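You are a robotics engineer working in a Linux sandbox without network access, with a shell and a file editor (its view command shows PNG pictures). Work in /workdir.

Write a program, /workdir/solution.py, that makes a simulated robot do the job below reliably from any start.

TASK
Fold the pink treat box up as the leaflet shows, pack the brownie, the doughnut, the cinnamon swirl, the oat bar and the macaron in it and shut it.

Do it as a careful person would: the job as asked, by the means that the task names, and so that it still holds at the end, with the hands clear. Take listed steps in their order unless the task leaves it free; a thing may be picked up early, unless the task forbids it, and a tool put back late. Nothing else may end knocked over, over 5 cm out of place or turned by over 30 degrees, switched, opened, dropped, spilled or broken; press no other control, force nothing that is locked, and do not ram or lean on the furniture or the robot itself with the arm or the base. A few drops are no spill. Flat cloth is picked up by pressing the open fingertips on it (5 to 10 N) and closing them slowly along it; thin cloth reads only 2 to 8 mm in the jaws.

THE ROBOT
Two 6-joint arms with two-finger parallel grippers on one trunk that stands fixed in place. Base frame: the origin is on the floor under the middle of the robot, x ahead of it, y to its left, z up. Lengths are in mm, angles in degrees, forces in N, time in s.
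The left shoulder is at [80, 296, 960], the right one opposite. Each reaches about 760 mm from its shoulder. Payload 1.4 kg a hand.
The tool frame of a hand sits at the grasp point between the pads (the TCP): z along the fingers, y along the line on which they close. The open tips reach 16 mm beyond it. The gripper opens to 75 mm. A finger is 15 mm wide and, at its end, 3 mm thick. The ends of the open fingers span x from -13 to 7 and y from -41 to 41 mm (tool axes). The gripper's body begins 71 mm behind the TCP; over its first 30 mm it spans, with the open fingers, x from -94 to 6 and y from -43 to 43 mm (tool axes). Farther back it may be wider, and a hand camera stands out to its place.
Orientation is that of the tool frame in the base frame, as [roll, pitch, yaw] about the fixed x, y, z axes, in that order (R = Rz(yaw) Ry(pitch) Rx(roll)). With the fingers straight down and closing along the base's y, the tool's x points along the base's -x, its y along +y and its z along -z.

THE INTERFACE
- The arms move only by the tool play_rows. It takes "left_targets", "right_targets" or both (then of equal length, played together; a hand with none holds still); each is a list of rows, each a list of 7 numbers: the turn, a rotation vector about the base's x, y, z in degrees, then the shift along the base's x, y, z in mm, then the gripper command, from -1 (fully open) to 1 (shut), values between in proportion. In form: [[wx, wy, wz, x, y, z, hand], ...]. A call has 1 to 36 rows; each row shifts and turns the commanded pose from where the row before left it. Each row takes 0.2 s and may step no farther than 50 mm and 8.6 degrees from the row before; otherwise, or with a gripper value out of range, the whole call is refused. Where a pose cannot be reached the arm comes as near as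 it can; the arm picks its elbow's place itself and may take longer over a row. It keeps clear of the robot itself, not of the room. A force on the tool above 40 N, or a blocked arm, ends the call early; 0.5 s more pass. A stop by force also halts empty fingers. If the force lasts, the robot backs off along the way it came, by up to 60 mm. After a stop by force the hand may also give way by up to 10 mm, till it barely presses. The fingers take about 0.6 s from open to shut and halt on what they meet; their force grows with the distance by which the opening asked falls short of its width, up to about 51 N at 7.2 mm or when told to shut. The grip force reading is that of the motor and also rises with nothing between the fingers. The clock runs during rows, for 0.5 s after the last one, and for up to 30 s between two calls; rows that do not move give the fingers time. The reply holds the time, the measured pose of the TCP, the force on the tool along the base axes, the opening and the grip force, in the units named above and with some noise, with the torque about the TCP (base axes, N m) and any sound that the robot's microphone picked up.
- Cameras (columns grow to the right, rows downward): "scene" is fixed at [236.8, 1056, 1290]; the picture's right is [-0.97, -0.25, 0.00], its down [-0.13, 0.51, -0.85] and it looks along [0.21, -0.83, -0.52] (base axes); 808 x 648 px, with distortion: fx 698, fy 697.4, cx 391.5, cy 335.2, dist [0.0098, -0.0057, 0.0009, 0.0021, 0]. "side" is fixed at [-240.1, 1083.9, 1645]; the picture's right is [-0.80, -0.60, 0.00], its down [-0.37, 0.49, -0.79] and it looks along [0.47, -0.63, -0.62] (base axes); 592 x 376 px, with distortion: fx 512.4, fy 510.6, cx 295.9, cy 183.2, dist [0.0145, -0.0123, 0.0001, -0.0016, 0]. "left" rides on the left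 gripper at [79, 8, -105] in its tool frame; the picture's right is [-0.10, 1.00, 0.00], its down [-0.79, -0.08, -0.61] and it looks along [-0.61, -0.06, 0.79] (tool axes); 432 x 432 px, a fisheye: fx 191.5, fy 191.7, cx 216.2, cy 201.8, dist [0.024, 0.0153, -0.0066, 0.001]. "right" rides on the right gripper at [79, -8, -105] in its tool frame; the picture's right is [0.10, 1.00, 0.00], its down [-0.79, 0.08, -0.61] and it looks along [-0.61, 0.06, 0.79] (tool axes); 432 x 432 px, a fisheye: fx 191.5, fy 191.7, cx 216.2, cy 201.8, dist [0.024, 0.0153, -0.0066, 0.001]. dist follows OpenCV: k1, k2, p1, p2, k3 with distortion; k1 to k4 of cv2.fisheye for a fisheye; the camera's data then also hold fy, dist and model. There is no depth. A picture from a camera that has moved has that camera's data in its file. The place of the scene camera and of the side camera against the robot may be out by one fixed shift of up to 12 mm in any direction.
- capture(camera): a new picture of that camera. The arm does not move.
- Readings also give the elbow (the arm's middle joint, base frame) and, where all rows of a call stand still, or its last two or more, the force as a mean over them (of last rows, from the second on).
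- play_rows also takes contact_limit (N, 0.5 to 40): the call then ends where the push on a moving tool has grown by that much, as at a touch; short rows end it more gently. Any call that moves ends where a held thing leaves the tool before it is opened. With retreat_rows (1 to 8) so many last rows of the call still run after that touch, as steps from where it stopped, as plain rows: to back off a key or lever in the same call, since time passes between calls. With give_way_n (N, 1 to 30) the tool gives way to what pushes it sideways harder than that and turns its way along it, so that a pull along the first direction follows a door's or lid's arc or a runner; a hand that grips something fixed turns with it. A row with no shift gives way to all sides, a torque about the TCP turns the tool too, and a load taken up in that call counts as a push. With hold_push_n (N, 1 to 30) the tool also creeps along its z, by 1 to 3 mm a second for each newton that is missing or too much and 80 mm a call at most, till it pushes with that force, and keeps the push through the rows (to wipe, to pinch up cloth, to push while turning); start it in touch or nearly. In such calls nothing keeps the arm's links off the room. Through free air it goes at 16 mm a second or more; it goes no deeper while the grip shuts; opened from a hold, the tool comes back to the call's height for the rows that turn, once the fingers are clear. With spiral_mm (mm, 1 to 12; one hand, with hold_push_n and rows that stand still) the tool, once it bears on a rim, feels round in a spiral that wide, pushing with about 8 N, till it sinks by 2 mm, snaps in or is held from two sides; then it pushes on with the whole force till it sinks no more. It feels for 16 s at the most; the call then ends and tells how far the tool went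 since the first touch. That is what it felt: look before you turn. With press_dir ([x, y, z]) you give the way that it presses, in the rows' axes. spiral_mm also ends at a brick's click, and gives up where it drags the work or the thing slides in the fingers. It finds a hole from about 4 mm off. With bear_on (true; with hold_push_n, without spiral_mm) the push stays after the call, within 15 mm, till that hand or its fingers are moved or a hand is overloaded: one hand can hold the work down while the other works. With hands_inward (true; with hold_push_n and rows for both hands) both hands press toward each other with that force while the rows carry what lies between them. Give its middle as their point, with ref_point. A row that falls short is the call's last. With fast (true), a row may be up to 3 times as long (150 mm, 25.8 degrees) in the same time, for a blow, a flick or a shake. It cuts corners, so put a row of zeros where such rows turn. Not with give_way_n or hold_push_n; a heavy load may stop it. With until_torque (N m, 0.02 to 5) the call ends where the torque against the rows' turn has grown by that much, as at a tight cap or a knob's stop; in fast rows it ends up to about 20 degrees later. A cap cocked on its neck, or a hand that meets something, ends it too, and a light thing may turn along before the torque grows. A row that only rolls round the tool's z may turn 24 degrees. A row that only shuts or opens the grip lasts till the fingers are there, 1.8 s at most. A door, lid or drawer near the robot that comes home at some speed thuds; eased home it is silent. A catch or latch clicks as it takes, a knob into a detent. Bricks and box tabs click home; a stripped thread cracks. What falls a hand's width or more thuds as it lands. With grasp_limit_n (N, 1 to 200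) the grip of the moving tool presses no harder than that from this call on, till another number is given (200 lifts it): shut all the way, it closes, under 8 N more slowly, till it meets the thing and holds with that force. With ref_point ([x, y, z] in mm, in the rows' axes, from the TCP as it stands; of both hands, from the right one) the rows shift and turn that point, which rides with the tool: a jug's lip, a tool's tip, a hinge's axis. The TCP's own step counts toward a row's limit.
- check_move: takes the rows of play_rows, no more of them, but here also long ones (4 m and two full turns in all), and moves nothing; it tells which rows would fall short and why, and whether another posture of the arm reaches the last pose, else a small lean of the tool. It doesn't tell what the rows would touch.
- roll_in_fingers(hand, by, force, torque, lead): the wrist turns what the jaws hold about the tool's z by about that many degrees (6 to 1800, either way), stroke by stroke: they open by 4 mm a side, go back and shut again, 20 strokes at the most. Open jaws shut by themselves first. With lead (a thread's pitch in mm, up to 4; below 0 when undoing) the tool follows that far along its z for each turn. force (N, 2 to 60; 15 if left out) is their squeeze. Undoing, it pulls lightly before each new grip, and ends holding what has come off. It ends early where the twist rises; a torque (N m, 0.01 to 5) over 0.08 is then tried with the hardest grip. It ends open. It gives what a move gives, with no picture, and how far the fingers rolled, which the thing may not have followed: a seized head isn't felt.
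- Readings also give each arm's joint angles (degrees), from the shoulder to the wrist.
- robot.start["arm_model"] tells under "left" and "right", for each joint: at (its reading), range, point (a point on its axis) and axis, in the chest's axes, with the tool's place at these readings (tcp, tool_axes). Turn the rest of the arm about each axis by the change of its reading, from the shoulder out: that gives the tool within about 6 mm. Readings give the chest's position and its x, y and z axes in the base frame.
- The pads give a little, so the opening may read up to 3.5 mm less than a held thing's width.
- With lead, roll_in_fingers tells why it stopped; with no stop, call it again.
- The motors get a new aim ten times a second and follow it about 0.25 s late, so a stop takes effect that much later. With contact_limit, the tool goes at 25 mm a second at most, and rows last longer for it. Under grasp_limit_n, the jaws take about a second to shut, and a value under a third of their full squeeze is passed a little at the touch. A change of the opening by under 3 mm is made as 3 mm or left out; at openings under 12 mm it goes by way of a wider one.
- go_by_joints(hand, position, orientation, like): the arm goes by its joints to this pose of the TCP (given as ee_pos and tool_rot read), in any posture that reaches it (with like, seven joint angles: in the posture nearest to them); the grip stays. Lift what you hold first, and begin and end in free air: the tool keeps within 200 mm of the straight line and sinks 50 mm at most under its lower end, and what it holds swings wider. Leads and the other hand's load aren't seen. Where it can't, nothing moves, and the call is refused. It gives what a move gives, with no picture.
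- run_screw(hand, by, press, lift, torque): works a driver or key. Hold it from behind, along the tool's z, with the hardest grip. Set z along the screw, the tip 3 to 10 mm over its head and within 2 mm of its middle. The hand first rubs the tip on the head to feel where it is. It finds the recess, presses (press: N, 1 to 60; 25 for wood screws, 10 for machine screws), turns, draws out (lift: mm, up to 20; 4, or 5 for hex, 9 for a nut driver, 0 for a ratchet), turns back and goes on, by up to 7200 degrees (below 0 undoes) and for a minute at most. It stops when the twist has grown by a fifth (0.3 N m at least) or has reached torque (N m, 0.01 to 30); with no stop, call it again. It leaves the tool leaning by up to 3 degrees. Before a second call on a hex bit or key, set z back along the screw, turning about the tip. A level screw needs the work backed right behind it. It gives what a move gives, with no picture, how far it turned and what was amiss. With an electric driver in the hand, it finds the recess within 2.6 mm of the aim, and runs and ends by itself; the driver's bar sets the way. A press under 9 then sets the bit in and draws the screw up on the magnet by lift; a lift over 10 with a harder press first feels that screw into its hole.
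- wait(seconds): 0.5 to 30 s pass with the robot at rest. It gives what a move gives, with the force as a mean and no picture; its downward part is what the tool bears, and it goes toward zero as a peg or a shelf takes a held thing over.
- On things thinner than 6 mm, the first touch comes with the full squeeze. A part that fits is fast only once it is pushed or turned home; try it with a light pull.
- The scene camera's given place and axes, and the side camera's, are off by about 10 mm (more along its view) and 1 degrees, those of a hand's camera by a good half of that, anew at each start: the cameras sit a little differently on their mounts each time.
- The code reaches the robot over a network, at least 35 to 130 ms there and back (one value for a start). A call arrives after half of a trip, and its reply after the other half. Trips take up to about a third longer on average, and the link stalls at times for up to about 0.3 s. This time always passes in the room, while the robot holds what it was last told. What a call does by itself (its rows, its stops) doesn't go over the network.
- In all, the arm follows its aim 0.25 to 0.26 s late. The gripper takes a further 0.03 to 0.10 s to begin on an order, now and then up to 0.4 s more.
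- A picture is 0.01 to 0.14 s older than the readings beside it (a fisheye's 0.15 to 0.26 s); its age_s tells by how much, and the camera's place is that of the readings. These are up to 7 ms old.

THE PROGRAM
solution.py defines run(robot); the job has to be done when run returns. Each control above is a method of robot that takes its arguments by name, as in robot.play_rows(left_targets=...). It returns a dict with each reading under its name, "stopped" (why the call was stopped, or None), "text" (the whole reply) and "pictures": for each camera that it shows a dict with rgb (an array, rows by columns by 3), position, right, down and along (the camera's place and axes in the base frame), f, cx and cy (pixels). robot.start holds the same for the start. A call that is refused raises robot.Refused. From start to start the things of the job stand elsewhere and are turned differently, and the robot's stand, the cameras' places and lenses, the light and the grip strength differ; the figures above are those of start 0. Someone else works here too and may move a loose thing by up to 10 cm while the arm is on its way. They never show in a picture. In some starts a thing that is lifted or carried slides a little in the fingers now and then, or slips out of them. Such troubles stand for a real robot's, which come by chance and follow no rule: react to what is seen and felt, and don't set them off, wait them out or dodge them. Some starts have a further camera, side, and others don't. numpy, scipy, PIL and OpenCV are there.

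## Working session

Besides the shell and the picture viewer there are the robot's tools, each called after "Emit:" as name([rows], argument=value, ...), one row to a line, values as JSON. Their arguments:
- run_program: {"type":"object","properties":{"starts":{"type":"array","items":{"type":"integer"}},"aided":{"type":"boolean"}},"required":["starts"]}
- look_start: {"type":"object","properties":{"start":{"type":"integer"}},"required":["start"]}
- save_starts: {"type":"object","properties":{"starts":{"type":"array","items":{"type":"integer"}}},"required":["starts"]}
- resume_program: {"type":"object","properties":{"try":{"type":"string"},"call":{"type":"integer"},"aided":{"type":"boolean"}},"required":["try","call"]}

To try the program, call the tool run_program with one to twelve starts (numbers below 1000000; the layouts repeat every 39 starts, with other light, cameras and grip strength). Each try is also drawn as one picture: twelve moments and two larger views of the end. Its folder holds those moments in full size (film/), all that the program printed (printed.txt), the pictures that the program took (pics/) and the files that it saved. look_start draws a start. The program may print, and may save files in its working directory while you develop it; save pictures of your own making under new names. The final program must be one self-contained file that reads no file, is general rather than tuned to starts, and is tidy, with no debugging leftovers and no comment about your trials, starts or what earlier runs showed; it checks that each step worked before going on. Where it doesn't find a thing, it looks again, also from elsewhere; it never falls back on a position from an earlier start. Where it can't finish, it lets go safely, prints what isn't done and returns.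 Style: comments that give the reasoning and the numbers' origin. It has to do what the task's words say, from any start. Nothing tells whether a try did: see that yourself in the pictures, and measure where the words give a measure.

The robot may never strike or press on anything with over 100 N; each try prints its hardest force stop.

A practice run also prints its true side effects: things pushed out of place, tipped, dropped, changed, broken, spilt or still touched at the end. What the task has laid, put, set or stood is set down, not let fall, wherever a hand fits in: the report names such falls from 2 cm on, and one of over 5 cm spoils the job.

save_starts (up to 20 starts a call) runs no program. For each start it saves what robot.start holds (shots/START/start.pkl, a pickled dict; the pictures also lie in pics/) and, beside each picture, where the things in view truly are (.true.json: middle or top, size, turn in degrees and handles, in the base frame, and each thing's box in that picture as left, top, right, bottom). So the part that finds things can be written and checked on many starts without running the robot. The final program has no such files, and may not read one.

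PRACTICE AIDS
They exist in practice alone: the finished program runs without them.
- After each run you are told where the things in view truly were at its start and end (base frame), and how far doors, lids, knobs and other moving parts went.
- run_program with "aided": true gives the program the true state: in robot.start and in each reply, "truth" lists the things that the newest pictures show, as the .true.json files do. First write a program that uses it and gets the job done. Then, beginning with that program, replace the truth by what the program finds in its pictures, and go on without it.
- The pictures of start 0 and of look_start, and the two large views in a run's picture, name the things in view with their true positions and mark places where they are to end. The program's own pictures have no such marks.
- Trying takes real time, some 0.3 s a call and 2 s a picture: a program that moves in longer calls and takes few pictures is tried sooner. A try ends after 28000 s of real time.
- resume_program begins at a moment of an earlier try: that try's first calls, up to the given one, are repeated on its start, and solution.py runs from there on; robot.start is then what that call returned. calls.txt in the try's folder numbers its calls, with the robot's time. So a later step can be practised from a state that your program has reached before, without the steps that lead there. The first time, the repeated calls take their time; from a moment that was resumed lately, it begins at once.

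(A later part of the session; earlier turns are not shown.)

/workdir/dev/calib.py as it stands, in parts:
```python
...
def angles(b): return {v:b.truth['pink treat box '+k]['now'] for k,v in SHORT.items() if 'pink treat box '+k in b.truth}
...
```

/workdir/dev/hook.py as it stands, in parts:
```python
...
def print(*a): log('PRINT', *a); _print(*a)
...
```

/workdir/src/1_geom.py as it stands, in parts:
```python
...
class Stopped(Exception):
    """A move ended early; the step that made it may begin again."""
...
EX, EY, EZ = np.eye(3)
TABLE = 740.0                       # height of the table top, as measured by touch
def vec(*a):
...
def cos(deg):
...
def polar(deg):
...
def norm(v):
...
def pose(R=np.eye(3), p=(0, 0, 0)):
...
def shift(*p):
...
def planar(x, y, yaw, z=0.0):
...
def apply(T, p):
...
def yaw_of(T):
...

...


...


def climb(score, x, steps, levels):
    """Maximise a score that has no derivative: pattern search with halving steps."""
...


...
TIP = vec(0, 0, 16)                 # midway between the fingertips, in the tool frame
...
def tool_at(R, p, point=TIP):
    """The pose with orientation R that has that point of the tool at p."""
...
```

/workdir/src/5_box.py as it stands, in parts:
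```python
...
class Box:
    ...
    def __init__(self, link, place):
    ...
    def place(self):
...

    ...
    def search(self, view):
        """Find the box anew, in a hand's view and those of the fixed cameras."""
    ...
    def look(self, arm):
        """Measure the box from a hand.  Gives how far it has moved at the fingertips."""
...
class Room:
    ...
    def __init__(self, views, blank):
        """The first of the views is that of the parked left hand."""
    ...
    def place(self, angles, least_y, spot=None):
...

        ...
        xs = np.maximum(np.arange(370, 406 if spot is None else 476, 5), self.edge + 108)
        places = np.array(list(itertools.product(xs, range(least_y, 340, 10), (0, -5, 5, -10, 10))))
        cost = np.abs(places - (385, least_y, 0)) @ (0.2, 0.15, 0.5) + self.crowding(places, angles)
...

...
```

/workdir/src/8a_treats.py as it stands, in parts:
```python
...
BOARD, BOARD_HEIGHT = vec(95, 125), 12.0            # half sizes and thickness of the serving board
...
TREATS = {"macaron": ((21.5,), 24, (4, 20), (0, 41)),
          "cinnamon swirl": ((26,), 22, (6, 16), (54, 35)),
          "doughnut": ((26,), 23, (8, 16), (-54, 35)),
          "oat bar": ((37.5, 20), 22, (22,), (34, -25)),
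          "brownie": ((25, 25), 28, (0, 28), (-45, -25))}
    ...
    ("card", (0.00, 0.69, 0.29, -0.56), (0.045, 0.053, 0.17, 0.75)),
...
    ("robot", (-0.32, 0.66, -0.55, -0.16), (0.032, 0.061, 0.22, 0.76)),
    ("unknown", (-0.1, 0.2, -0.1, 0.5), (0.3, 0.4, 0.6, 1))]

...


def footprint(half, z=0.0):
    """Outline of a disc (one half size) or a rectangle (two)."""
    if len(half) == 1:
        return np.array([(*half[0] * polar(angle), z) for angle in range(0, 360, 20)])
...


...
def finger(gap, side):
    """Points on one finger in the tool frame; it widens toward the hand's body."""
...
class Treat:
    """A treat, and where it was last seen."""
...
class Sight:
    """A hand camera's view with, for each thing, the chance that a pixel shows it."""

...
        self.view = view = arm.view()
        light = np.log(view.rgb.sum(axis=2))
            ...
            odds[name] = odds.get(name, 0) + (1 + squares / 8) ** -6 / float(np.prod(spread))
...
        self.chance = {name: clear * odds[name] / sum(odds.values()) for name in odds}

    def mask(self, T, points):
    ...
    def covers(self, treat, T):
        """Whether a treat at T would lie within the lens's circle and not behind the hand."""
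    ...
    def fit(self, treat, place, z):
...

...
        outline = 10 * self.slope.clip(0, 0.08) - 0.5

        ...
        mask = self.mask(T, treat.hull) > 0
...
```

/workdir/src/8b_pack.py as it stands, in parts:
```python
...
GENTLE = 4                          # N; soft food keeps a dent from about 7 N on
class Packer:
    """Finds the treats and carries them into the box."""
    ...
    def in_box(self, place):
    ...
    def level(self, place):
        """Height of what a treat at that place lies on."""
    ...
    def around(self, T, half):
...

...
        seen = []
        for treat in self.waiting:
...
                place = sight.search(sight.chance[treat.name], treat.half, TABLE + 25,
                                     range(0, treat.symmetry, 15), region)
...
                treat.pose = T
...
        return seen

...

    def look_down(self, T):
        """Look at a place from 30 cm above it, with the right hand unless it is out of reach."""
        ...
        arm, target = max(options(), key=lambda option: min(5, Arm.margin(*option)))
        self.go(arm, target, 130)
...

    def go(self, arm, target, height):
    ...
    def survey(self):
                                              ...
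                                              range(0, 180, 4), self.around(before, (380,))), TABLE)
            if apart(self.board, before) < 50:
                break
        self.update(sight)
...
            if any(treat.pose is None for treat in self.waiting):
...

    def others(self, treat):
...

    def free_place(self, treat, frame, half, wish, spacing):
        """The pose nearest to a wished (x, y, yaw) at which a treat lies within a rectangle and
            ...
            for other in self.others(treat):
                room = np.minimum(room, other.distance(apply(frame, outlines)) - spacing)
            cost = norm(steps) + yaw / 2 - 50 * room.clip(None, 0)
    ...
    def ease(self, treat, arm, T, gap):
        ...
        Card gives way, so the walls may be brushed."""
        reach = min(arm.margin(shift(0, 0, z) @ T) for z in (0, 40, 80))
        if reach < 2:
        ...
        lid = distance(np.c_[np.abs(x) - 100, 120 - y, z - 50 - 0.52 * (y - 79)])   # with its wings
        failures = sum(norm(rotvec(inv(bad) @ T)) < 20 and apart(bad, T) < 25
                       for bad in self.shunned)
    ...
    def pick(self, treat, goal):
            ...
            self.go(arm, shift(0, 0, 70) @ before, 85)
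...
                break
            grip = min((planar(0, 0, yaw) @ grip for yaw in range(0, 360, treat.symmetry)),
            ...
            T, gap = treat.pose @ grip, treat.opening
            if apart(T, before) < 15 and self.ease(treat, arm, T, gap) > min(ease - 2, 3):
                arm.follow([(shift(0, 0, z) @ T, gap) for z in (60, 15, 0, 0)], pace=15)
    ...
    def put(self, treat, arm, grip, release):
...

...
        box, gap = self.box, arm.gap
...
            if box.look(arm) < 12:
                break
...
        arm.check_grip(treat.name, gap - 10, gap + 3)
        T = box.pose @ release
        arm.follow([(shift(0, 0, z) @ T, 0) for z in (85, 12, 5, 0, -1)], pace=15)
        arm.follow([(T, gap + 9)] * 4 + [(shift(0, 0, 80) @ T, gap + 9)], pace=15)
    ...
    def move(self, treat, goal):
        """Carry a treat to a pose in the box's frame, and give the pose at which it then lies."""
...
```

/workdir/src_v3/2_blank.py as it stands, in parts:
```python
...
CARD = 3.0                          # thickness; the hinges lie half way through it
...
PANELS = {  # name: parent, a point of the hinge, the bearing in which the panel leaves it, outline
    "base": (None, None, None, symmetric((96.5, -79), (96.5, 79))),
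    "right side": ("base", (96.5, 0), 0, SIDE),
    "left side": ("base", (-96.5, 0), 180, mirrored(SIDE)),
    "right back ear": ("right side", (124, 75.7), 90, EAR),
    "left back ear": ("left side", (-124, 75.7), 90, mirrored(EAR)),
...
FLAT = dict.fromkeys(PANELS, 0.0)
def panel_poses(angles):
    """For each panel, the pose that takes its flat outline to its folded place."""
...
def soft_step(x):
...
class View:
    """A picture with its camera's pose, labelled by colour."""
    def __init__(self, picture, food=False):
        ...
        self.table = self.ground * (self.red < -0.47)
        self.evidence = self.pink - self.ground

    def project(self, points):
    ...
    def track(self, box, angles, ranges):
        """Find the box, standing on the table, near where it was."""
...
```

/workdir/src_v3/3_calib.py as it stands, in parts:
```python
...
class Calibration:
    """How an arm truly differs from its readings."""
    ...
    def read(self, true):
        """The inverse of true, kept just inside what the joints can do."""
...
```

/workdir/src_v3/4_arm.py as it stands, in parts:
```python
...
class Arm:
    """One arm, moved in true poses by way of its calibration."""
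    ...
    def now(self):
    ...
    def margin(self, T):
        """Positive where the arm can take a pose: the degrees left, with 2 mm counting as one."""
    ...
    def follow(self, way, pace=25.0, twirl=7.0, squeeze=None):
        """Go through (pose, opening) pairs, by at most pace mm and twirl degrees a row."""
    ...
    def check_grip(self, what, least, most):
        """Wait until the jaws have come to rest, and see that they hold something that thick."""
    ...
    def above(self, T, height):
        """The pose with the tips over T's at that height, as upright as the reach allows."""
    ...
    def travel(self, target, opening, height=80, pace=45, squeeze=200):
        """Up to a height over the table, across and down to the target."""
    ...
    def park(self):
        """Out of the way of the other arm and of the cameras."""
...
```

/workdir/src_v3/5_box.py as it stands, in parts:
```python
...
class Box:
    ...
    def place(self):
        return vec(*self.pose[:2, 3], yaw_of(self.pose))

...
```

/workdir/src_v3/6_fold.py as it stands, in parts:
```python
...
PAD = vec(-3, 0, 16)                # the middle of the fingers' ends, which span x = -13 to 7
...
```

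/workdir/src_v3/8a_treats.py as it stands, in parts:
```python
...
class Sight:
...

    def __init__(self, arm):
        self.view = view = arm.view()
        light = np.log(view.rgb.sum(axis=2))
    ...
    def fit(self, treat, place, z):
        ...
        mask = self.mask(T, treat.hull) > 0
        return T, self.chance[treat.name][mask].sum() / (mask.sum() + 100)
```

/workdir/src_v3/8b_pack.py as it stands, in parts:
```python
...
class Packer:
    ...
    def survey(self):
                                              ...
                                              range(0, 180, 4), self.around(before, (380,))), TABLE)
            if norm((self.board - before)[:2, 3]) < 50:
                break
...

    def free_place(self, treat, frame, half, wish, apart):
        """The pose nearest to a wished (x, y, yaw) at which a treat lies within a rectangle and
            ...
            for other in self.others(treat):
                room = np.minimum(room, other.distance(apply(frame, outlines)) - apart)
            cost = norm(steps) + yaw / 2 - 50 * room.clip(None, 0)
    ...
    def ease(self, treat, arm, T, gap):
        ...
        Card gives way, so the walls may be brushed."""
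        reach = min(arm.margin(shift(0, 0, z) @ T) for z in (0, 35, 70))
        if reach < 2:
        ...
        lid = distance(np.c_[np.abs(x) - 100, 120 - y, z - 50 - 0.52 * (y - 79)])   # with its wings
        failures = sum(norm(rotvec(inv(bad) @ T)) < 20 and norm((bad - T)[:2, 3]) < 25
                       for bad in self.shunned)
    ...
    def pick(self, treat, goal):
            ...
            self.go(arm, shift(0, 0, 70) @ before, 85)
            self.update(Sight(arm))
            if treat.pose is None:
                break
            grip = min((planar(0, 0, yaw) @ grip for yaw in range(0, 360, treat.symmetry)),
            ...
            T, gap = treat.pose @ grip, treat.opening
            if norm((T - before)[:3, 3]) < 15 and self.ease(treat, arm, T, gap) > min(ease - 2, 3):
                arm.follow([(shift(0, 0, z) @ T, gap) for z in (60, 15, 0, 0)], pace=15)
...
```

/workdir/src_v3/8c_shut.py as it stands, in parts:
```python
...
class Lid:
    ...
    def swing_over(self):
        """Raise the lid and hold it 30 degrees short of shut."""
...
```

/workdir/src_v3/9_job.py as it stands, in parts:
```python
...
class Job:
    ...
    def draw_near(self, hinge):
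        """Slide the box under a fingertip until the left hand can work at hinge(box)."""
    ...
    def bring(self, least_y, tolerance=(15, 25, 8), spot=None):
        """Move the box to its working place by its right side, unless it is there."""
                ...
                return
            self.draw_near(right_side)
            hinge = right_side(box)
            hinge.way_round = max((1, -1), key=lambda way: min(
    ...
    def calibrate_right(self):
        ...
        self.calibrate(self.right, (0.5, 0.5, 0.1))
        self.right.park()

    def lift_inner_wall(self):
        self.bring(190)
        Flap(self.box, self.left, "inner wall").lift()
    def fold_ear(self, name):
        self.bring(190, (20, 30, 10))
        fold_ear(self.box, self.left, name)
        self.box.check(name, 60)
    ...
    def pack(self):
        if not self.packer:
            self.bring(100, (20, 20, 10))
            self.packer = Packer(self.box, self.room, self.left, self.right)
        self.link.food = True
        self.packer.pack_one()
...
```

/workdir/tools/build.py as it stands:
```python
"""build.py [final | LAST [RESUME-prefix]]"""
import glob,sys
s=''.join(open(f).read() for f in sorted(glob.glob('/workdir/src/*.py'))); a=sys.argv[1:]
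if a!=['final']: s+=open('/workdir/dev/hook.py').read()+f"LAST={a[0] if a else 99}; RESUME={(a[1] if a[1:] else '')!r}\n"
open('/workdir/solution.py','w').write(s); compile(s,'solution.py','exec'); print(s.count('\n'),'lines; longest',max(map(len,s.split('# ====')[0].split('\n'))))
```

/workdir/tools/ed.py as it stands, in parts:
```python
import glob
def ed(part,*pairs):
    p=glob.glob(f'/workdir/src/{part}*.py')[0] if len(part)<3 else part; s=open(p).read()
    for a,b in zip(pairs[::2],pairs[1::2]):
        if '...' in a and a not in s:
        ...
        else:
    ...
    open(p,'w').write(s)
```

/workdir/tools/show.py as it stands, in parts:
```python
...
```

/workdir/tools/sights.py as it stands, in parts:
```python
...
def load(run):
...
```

View /workdir/out/a.png

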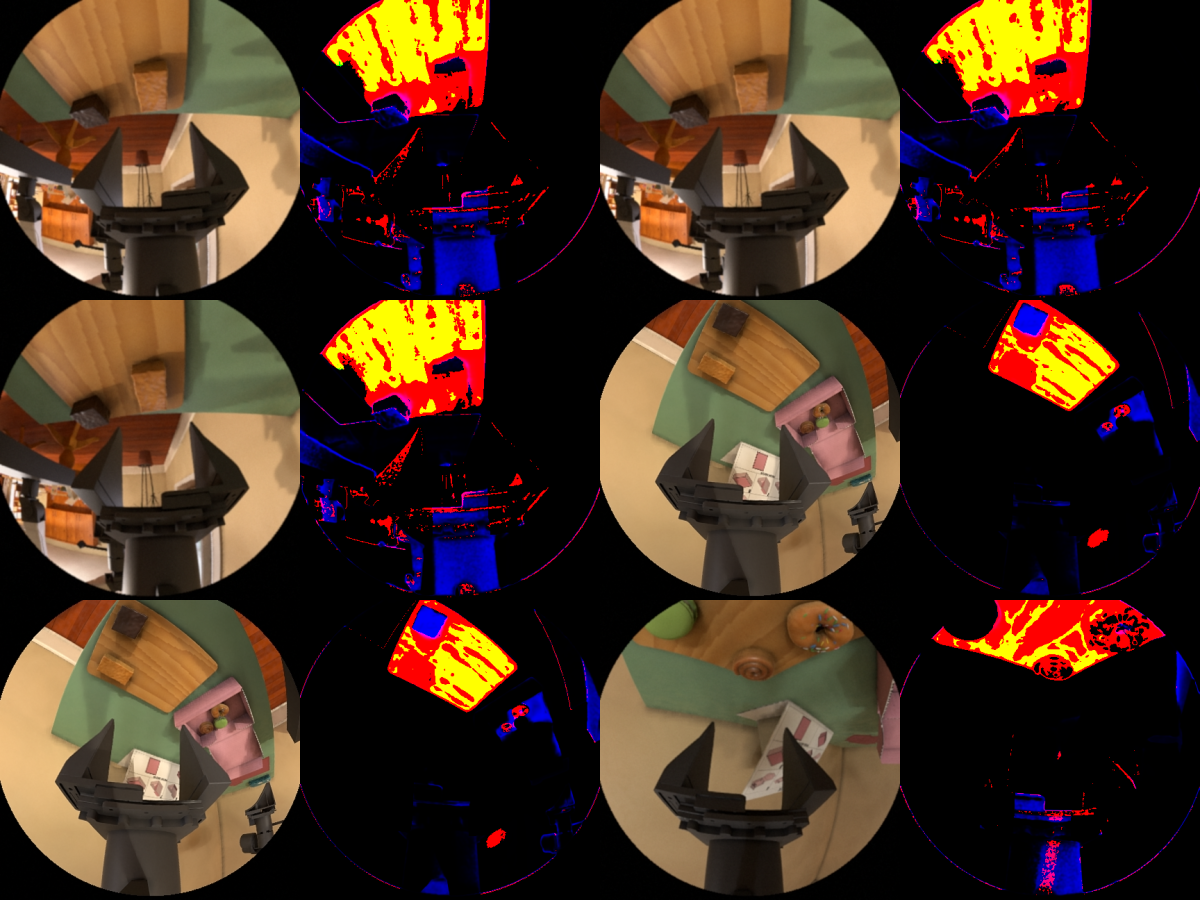

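```bash
cd /workdir; cat > /tmp/e.py <<'EOF'
exec(open('/workdir/tools/ed.py').read())
ed('8a', '''    ("robot", (-0.32''', '''    ("card", (0.11, 0.58, -0.50, 0.70), (0.055, 0.12, 0.2, 0.75)),
    ("robot", (-0.32''',
'''

def footprint(''', '''
# What a treat passes for in a slanting view, with the light's sheen on it.
LOOKALIKE = {"cinnamon swirl": "doughnut", "doughnut": "cinnamon swirl", "oat bar": "doughnut"}


def footprint(''',
'''    def __init__(self, arm):
        self.view = view''', '''    def __init__(self, arm, ignored=()):
        self.view = view''',
'''        fingers = sum(self.mask(arm.now...== 0
''', '''        hidden = (sum(self.mask(arm.now, finger(arm.gap, side)) for side in (1, -1))
                  + sum(self.mask(treat.pose, treat.hull) for treat in ignored))
        clear = cv2.dilate(hidden, np.ones((5, 5))) == 0
''',
'''        """A treat's pose near a place...self.chance["robot"])
''', '''        """A treat's pose near a place, by colour and outline.

        Also gives the shares of its outline that show it, and it or its lookalike."""
        own = self.chance[treat.name]
        alike = own + self.chance.get(LOOKALIKE.get(treat.name), 0)
        inside = alike - 0.4 * (sum(self.chance.values()) - self.chance["robot"])
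''',
'''        return T, self.chance[treat.name][mask].sum() / (mask.sum() + 100)''',
'''        return T, *(image[mask].sum() / (mask.sum() + 100) for image in (own, alike))''')
ed('1', '''def climb(''', '''def place_of(T):
    return vec(*T[:2, 3], yaw_of(T))


def apart(a, b):
    """Distance between two poses, seen from above."""
    return norm((a - b)[:2, 3])


def climb(''')
ed('5', "return vec(*self.pose[:2, 3], yaw_of(self.pose))", "return place_of(self.pose)")
ed('8b', '''    def update(self, sight):...    def look_down''', '''    def update(self, sight, afield=False):
        """Note where the waiting treats show, and give those that do."""
        seen = []
        for treat in self.waiting:
            T, shown, region = treat.pose, False, self.around(self.board, BOARD + 90)
            if T is not None:
                region = self.around(T, (150,))
                T, _, share = sight.fit(treat, place_of(T), T[2, 3])
                shown = share > 0.45 and apart(T, treat.pose) < 18
            elif afield:
                region = np.r_[self.around(self.board, BOARD + 160), self.around(self.box.pose, (200,))]
            if not shown:
                place = sight.search(sight.chance[treat.name], treat.half, TABLE + 25,
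                                     range(0, treat.symmetry, 15), region)
                T, share, _ = sight.fit(treat, place, self.level(place))
                shown = share > 0.27 and (afield or not self.in_box(place))
            if shown and sight.covers(treat, T):
                treat.pose = T
                seen.append(treat)
        return seen

    def sight(self, arm):
        return Sight(arm, [treat for treat in self.others(None) if treat in self.packed])

    def look_down''',
'''        self.go(arm, target, 130)
        return Sight(arm)''', '''        self.go(arm, target, 130)
        return self.sight(arm)''',
"norm((self.board - before)[:2, 3]) < 50", "apart(self.board, before) < 50",
'''        for T in [self.box.pose @ shift(0, -50, 0)] + [...self.update(self.look_down(T))''',
'''        corners = [self.board @ shift(*130 * polar(angle), 0) for angle in range(45, 360, 90)]
        for i, T in enumerate([*corners, self.box.pose @ shift(0, -50, 0), *corners]):
            if any(treat.pose is None for treat in self.waiting):
                self.update(self.look_down(T), afield=i >= len(corners))''',
"wish, apart):", "wish, spacing):", "outlines)) - apart)", "outlines)) - spacing)",
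"norm((bad - T)[:2, 3]) < 25", "apart(bad, T) < 25",
'''            self.update(Sight(arm))
            if treat.pose is None:
''', '''            if treat not in self.update(self.sight(arm)):
''',
"if norm((T - before)[:3, 3]) < 15 and", "if apart(T, before) < 15 and",
'''        """Carry the held treat just over the wall...        arm.follow([(shift(0, 0, z) @ T, 0) for z in (70,''',
'''        """Carry the held treat over the wall, set it down and see that it lies there.

        It goes high enough to clear the wall even if it has slid down to the fingertips."""
        box, gap = self.box, arm.gap
        for rise in (15, 65):
            arm.move(shift(0, 0, rise) @ arm.target, pace=15)
            arm.check_grip(treat.name, gap - 3, gap + 3)
        for last in (False, False, True):
            arm.travel(shift(0, 0, 85) @ box.pose @ release, 0, 92, pace=25, squeeze=GENTLE)
            if box.look(arm) < 12:
                break
            if last or arm.margin(box.pose @ release) < 0:
                raise Stopped("the box has moved")
        arm.check_grip(treat.name, gap - 10, gap + 3)
        T = box.pose @ release
        arm.follow([(shift(0, 0, z) @ T, 0) for z in (85,''',
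"for z in (0, 35, 70))", "for z in (0, 40, 80))")
EOF
python3 /tmp/e.py; cat > tools/ts.py <<'EOF'
exec(open('/workdir/tools/sights.py').read().split("if __name__")[0])
D=pickle.load(open('/workdir/out/sights.pkl','rb')); R={n:[] for n in TREATS}; FP={n:[] for n in TREATS}; EM={n:[] for n in TREATS}; r2=lambda x:round(float(x),2)
for i,d in enumerate(D):
    S=Sight(fake(d)); high=d['now'][2,3]>TABLE+150; th=d['th']
    for n in TREATS:
        t=Treat(n); c=vec(*th[n]['centre'][:2]); T0=planar(*c,th[n]['yaw'],752)
        if n not in d['names']:
            T,q,a=S.fit(t,place_of(T0),752)
            if S.covers(t,T) and apart(T,T0)<18: EM[n].append((r2(a),i))
            continue
        if high:
            pl=S.search(S.chance[n],t.half,TABLE+25,range(0,t.symmetry,15),np.maximum(apply(d['box'],footprint((110,))),(300,-1e9,0))); T,q,a=S.fit(t,pl,742)
            if S.covers(t,T) and norm(T[:2,3]-c)>50: FP[n].append((r2(q),i))
        elif norm(apply(d['now'],TIP)[:2]-c)>35: continue
        if not S.covers(t,T0): continue
        T,q,a=S.fit(t,place_of(T0),752)
        R[n].append((r2(a),r2(q),i,'H' if high else 'c',int(apart(T,T0)),int((yaw_of(T)-yaw_of(T0)+180)%360-180)))
for n in R: print(n,len(R[n]),'med',np.median([r[0] for r in R[n]]),sorted(R[n])[:3],'off',[r for r in R[n] if r[4]>20 or abs(r[5])>7][:4],'\n    FP',sorted(FP[n])[::-1][:3],'empty',sorted(EM[n])[::-1][:3])
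print([r for r in R['oat bar'] if r[3]=='c'])
EOF
python3 tools/ts.py; tools/lg 096_start4 20 'look|PRINT' | cut -c1-150 | head -12; tools/lg 096_start9 5 | cut -c1-150 | head -4;  tools/lg 096_start9 4 look | cut -c1-150 | tail -2; grep -h look_from_front runs/09[56]*/log.txt | grep ' look ' | cut -c1-150
```

```text
macaron 32 med 0.825 [(0.0, 0.0, 60, 'c', 27, 0), (0.67, 0.67, 33, 'H', 6, 0), (0.69, 0.69, 23, 'H', 10, 0)] off [(0.0, 0.0, 60, 'c', 27, 0)] 
    FP [(0.0, 110), (0.0, 103), (0.0, 90)] empty [(0.0, 112), (0.0, 98), (0.0, 76)]
cinnamon swirl 33 med 0.69 [(0.13, 0.01, 31, 'H', 3, 0), (0.58, 0.35, 105, 'c', 2, 0), (0.59, 0.38, 106, 'c', 19, 0)] off [] 
    FP [(0.41, 31), (0.0, 117), (0.0, 110)] empty [(0.16, 100), (0.16, 71), (0.16, 69)]
doughnut 45 med 0.75 [(0.7, 0.55, 3, 'c', 0, 0), (0.71, 0.55, 0, 'H', 2, 0), (0.71, 0.61, 117, 'H', 10, 0)] off [] 
    FP [(0.29, 90), (0.22, 10), (0.17, 31)] empty [(0.03, 100), (0.03, 96), (0.03, 67)]
oat bar 51 med 0.8 [(0.55, 0.27, 0, 'H', 4, 0), (0.55, 0.32, 4, 'H', 3, 0), (0.72, 0.58, 67, 'H', 3, 6)] off [(0.86, 0.68, 16, 'H', 47, 0), (0.85, 0.65, 19, 'H', 47, -1), (0.77, 0.67, 103, 'H', 21, 0)] 
    FP [(0.0, 117), (0.0, 110), (0.0, 100)] empty [(0.15, 14), (0.15, 13), (0.13, 83)]
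brownie 46 med 0.76 [(0.63, 0.63, 103, 'H', 18, 0), (0.65, 0.65, 6, 'c', 2, 1), (0.68, 0.68, 16, 'H', 7, -1)] off [(0.81, 0.81, 14, 'c', 54, 3)] 
    FP [(0.21, 115), (0.18, 98), (0.18, 71)] empty []
[(0.86, 0.66, 5, 'c', 1, 0), (0.84, 0.7, 12, 'c', 4, 0), (0.85, 0.71, 35, 'c', 0, 0), (0.74, 0.59, 41, 'c', 2, 0), (0.8, 0.66, 47, 'c', 4, 0), (0.82, 0.09, 66, 'c', 11, -1), (0.84, 0.06, 68, 'c', 10, 0), (0.83, 0.06, 70, 'c', 10, -1), (0.84, 0.06, 72, 'c', 9, -1), (0.8, 0.7, 76, 'c', 3, 0), (0.74, 0.57, 82, 'c', 2, 0), (0.79, 0.61, 88, 'c', 2, -1), (0.76, 0.07, 95, 'c', 10, 0), (0.83, 0.09, 97, 'c', 10, 0), (0.81, 0.15, 99, 'c', 11, -1), (0.8, 0.58, 109, 'c', 16, 0), (0.84, 0.69, 114, 'c', 11, 1), (0.85, 0.71, 121, 'c', 10, 0)]
## 096_start4
1202 look l swing_over+18 #101 d4 n164 a0.98 z0.7 err 6.9,4.7,-0.2
1205 look l swing_over+18 #102 d2 n196 a0.98 z2.3 err 5.7,6.5,-0.3
1212 look r swing_over+20 #103 d7 n132 a0.97 z-1.5 err 8.7,0.6,-0.3
1218 look r swing_over+20 #104 d2 n109 a0.95 z-3.5 err 8.3,1.4,-1.0
1232 look r tuck+11 #105 d7 n162 a0.96 z-2.4 err 6.3,1.1,-0.5 BW=88(90) LID=67(63) FL=60(56)
1236 look r tuck+13 #106 d2 n67 a0.96 z-0.4 err 7.7,0.8,-0.3 BW=89(90) LID=64(63) FL=60(56)
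1280 look r look_from_front+3 #107 d13 n98 a0.96 z-0.8 err 8.0,-0.5,-0.4 BW=90(88) LID=74(93) FL=88(87)
1287 PRINT shut the lid: the lid stands at only 74 degrees
1300 look l swing_over+18 #108 d5 n291 a0.98 z-0.9 err 10.2,-1.3,0.4 BW=85(88) LID=94(93) FL=88(87)
1303 look l swing_over+18 #109 d2 n301 a0.97 z-2.3 err 11.5,-2.0,0.6 BW=84(88) LID=96(93) FL=88(87)
1312 look r swing_over+20 #110 d2 n119 a0.98 z-1.3 err 10.5,-1.0,0.1 BW=88(88) LID=94(93) FL=88(87)
## 096_start9
368 == 5 fold the right front ear (call 235)
368 PRINT fold the right front ear: the box is out of reach
380 PRINT fold the right front ear: the box is out of reach
349 look l stroke+7 #31 d1 n178 a0.99 z1.0 err 6.9,-3.1,-0.3 IW=11(8)
366 look l lift+14 #32 d2 n98 a0.99 z0.4 err 8.5,-2.9,0.2 IW=28(25)
1272   look r look_from_front+3 #131 d12 n246 a0.98 z-3.6 err 1.9,-0.3,-1.5 BW=87(88) LID=93(93) FL=88(87)
1165   look r look_from_front+3 #117 d19 n277 a0.98 z-1.1 err 2.3,1.4,0.7 BW=90(88) LID=90(93) FL=88(87)
1283   look r look_from_front+3 #113 d5 n152 a0.93 z-2.4 err 4.3,-2.8,-0.8 BW=94(88) LID=92(94) FL=88(86)
1234   look r look_from_front+3 #107 d15 n170 a0.98 z-2.7 err 10.2,5.4,0.8 BW=89(88) LID=91(93) FL=88(87)
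1280   look r look_from_front+3 #107 d13 n98 a0.96 z-0.8 err 8.0,-0.5,-0.4 BW=90(88) LID=74(93) FL=88(87)
1378   look r look_from_front+3 #114 d2 n125 a0.96 z-1.9 err 9.0,0.1,0.2 BW=88(88) LID=79(94) FL=88(85)
1475   look r look_from_front+3 #121 d2 n115 a0.95 z-1.9 err 8.8,-0.4,-0.1 BW=88(88) LID=81(94) FL=88(86)
1572   look r look_from_front+3 #128 d1 n102 a0.96 z-1.7 err 8.9,-0.1,0.2 BW=89(88) LID=76(94) FL=88(85)
```

```bash
cd /workdir; python3 tools/show.py 096_start4:107,108 096_start14:113; cat > /tmp/r.py <<'EOF'
exec(open('/workdir/tools/lib.py').read())
a=Arm.__new__(Arm); a.side='left'; a.calibration=Calibration('left')
name='right front ear'; side,(sx,sy)=PANELS[name][0],np.sign(PANELS[name][1])
def grip(B,angle,way_round,up=0.,wall=84.):
    along, inward = way_round * EY, -sx * EX
    R = np.column_stack([along, np.cross(inward, along), inward])
    spot = (sx * (124.5 + up), sy * (126.7 if way_round == sy else 115.7), CARD / 2)
    ear = panel_poses({**FLAT, side: 84, name: angle})[name]
    return B @ shift(sx * 40 * (cos(wall) - cos(84)), 0, 0) @ ear @ tool_at(R, spot, PAD)
for pl in ((385,190,0),(405,190,0),(418,190,0),(418,230,0),(418,260,0),(418,190,-10),(418,220,-10),(430,230,-10),(430,260,-15)):
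    B=planar(*pl,TABLE); print(pl,[(w,round(min(a.margin(grip(B,g,w)) for g in np.linspace(0,155,12))),round(a.margin(grip(B,0,w,40,78))),round(a.margin(grip(B,88,w,55)))) for w in (1,-1)])
EOF
python3 /tmp/r.py
```

```text
(385, 190, 0) [(1, -62, -5, -33), (-1, 4, 5, 14)]
(405, 190, 0) [(1, -61, -11, -34), (-1, 5, 4, 8)]
(418, 190, 0) [(1, -60, -17, -35), (-1, 5, -5, 2)]
(418, 230, 0) [(1, -55, -8, -40), (-1, 10, 4, 8)]
(418, 260, 0) [(1, -56, -5, -44), (-1, 13, 8, 11)]
(418, 190, -10) [(1, -56, -10, -43), (-1, 9, 0, 5)]
(418, 220, -10) [(1, -60, -5, -47), (-1, 14, 7, 10)]
(430, 230, -10) [(1, -61, -5, -49), (-1, 11, 3, 7)]
(430, 260, -15) [(1, -54, 7, -57), (-1, 19, 11, 12)]
```

View /workdir/out/a.png

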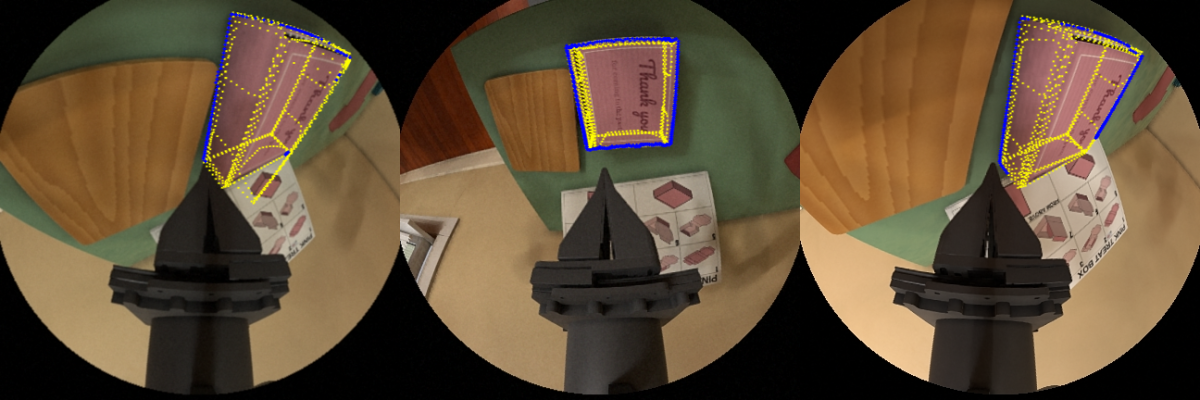

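```bash
cd /workdir; cat > /tmp/e.py <<'EOF'
exec(open('/workdir/tools/ed.py').read())
ed('2', '''        self.evidence = self.pink - self.ground
''', '''        # White paper counts against the box too, to outweigh the pink drawings on the leaflet.
        paper = (self.red < -0.25) * (self.blue > -0.3) * soft_step((light + 0.25) / 0.05)
        self.evidence = self.pink - np.maximum(self.ground, paper)
''')
ed('9', '''        self.bring(190, (20, 30, 10))
''', '''        # The farther out the table's edge keeps the box, the more it has to be before the arm.
        self.bring(190 + 2 * max(0, self.room.edge - 285), (20, 20, 10))
''',
'''        if not self.packer:
            self.bring(100, (20, 20, 10))
            self.packer = Packer(self.box, self.room, self.left, self.right)
''', '''        self.bring(100, (45, 45, 20) if self.packer else (20, 20, 10))
        self.packer = self.packer or Packer(self.box, self.room, self.left, self.right)
''',
'''        self.right.park()
        lid.swing_over()''', '''        self.right.park()
        if box.angles["lid"] < 10:
            self.bring(100, (40, 40, 15))
        lid.swing_over()''',
'''            self.draw_near(right_side)
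''', '''            self.right.park()
            self.draw_near(right_side)
''')
ed('5', "range(least_y, 340, 10), (0, -5, 5, -10, 10))))", "ys, (0, -5, 5, -10, 10))))",
"        places = np.array(list(itertools.product(xs", "        ys = np.arange(least_y, 340, 10)\n        places = np.array(list(itertools.product(xs")
EOF
python3 /tmp/e.py; cat > /tmp/t.py <<'EOF'
exec(open('/workdir/tools/lib.py').read())
E=[]
for run in ('096_start4','096_start14','096_start35','096_start15','095_start18','095_start28','094_start0'):
    for i,d in enumerate(views(run)):
        if not d['ranges'] or not d['truth']: continue
        v=View({**d['data'],'rgb':cv2.imdecode(d['png'],1)},'lid' in d['ranges']); v.pose=d['pose']
        B,A,n=v.track(d['box'],d['angles'],d['ranges'])
        for k in d['ranges']:
            if TN[k] not in d['truth']: continue
            t=d['truth'][TN[k]]['now']; e0,e1=d['result'][1][k]-t,A[k]-t; E.append((abs(e0),abs(e1)))
            if abs(e0-e1)>4 or apart(B,d['result'][0])>4: print(run,i,k,round(t),'old',round(e0),'new',round(e1),'d',round(apart(B,d['result'][0])))
print(len(E),np.mean(E,0).tolist())
EOF
timeout 550 python3 /tmp/t.py; python3 tools/build.py 99; grep '== 1[589]' runs/096_start1[57]/log.txt; grep '== 5' runs/096_start9/log.txt
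```

```text
096_start4 23 left side 79 old 0 new 12 d 3
096_start4 107 lid 93 old -19 new -3 d 2
096_start4 114 lid 94 old -15 new -3 d 0
096_start4 121 lid 94 old -13 new -3 d 0
096_start4 128 lid 94 old -18 new -2 d 0
096_start14 5 right side 28 old 2 new 10 d 5
096_start14 112 lid 68 old -6 new -2 d 0
096_start35 23 left side 80 old -1 new 4 d 6
095_start18 130 back wall 90 old 1 new 1 d 5
095_start18 130 lid 62 old -2 new -2 d 5
095_start18 130 flap 57 old 2 new 0 d 5
095_start28 36 inner wall 24 old 13 new 7 d 11
095_start28 37 inner wall 24 old 0 new 10 d 5
094_start0 1 right side 0 old 12 new -1 d 0
094_start0 4 right side 12 old 15 new -1 d 0
094_start0 7 right side 29 old 51 new -1 d 1
094_start0 13 left side 0 old 12 new 1 d 0
094_start0 18 left side 11 old 7 new 2 d 1
094_start0 19 left side 11 old 16 new 1 d 0
094_start0 22 left side 25 old 56 new -1 d 0
094_start0 28 inner wall 0 old 12 new 2 d 0
094_start0 31 inner wall 10 old 17 new 1 d 0
094_start0 63 flap 0 old 12 new 1 d 0
094_start0 66 flap 14 old 13 new 0 d 0
094_start0 69 flap 31 old 24 new -1 d 0
094_start0 72 right wing 1 old 11 new -3 d 0
094_start0 75 right wing 13 old 14 new -3 d 0
094_start0 78 right wing 31 old 38 new 0 d 0
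094_start0 81 right wing 70 old 20 new 0 d 0
094_start0 82 right wing 98 old 2 new -10 d 0
094_start0 83 left wing 0 old 12 new 1 d 1
094_start0 84 left wing 0 old 12 new 7 d 0
094_start0 87 left wing 14 old 13 new 2 d 0
094_start0 88 left wing 31 old 7 new 2 d 1
094_start0 90 left wing 31 old 38 new 1 d 0
094_start0 93 left wing 68 old 22 new 1 d 0
094_start0 108 flap 56 old 3 new -6 d 0
094_start0 109 lid 65 old 26 new 1 d 0
094_start0 109 flap 56 old 32 new 3 d 0
552 [3.1859981679245384, 2.323378837767578]
2093 lines; longest 104
runs/096_start15/log.txt:950 == 15 pack treat 1 of 5 (call 585)
runs/096_start15/log.txt:1064 == 18 pack treat 4 of 5 (call 642)
runs/096_start17/log.txt:983 == 15 pack treat 1 of 5 (call 604)
runs/096_start17/log.txt:1109 == 18 pack treat 4 of 5 (call 667)
runs/096_start17/log.txt:1136 == 19 pack treat 5 of 5 (call 683)
368 == 5 fold the right front ear (call 235)
```

```bash
cd /workdir; cat > /tmp/e.py <<'EOF'
exec(open('/workdir/tools/ed.py').read())
ed('2', '''        # White paper counts against the box too, to outweigh the pink drawings on the leaflet.
''', '''        # The lid is then seen before the leaflet, whose white has to outweigh its pink drawings.
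''', "np.maximum(self.ground, paper)", "np.maximum(self.ground, paper * food)")
EOF
python3 /tmp/e.py; python3 tools/build.py 99 096
```

```text
2093 lines; longest 104
```

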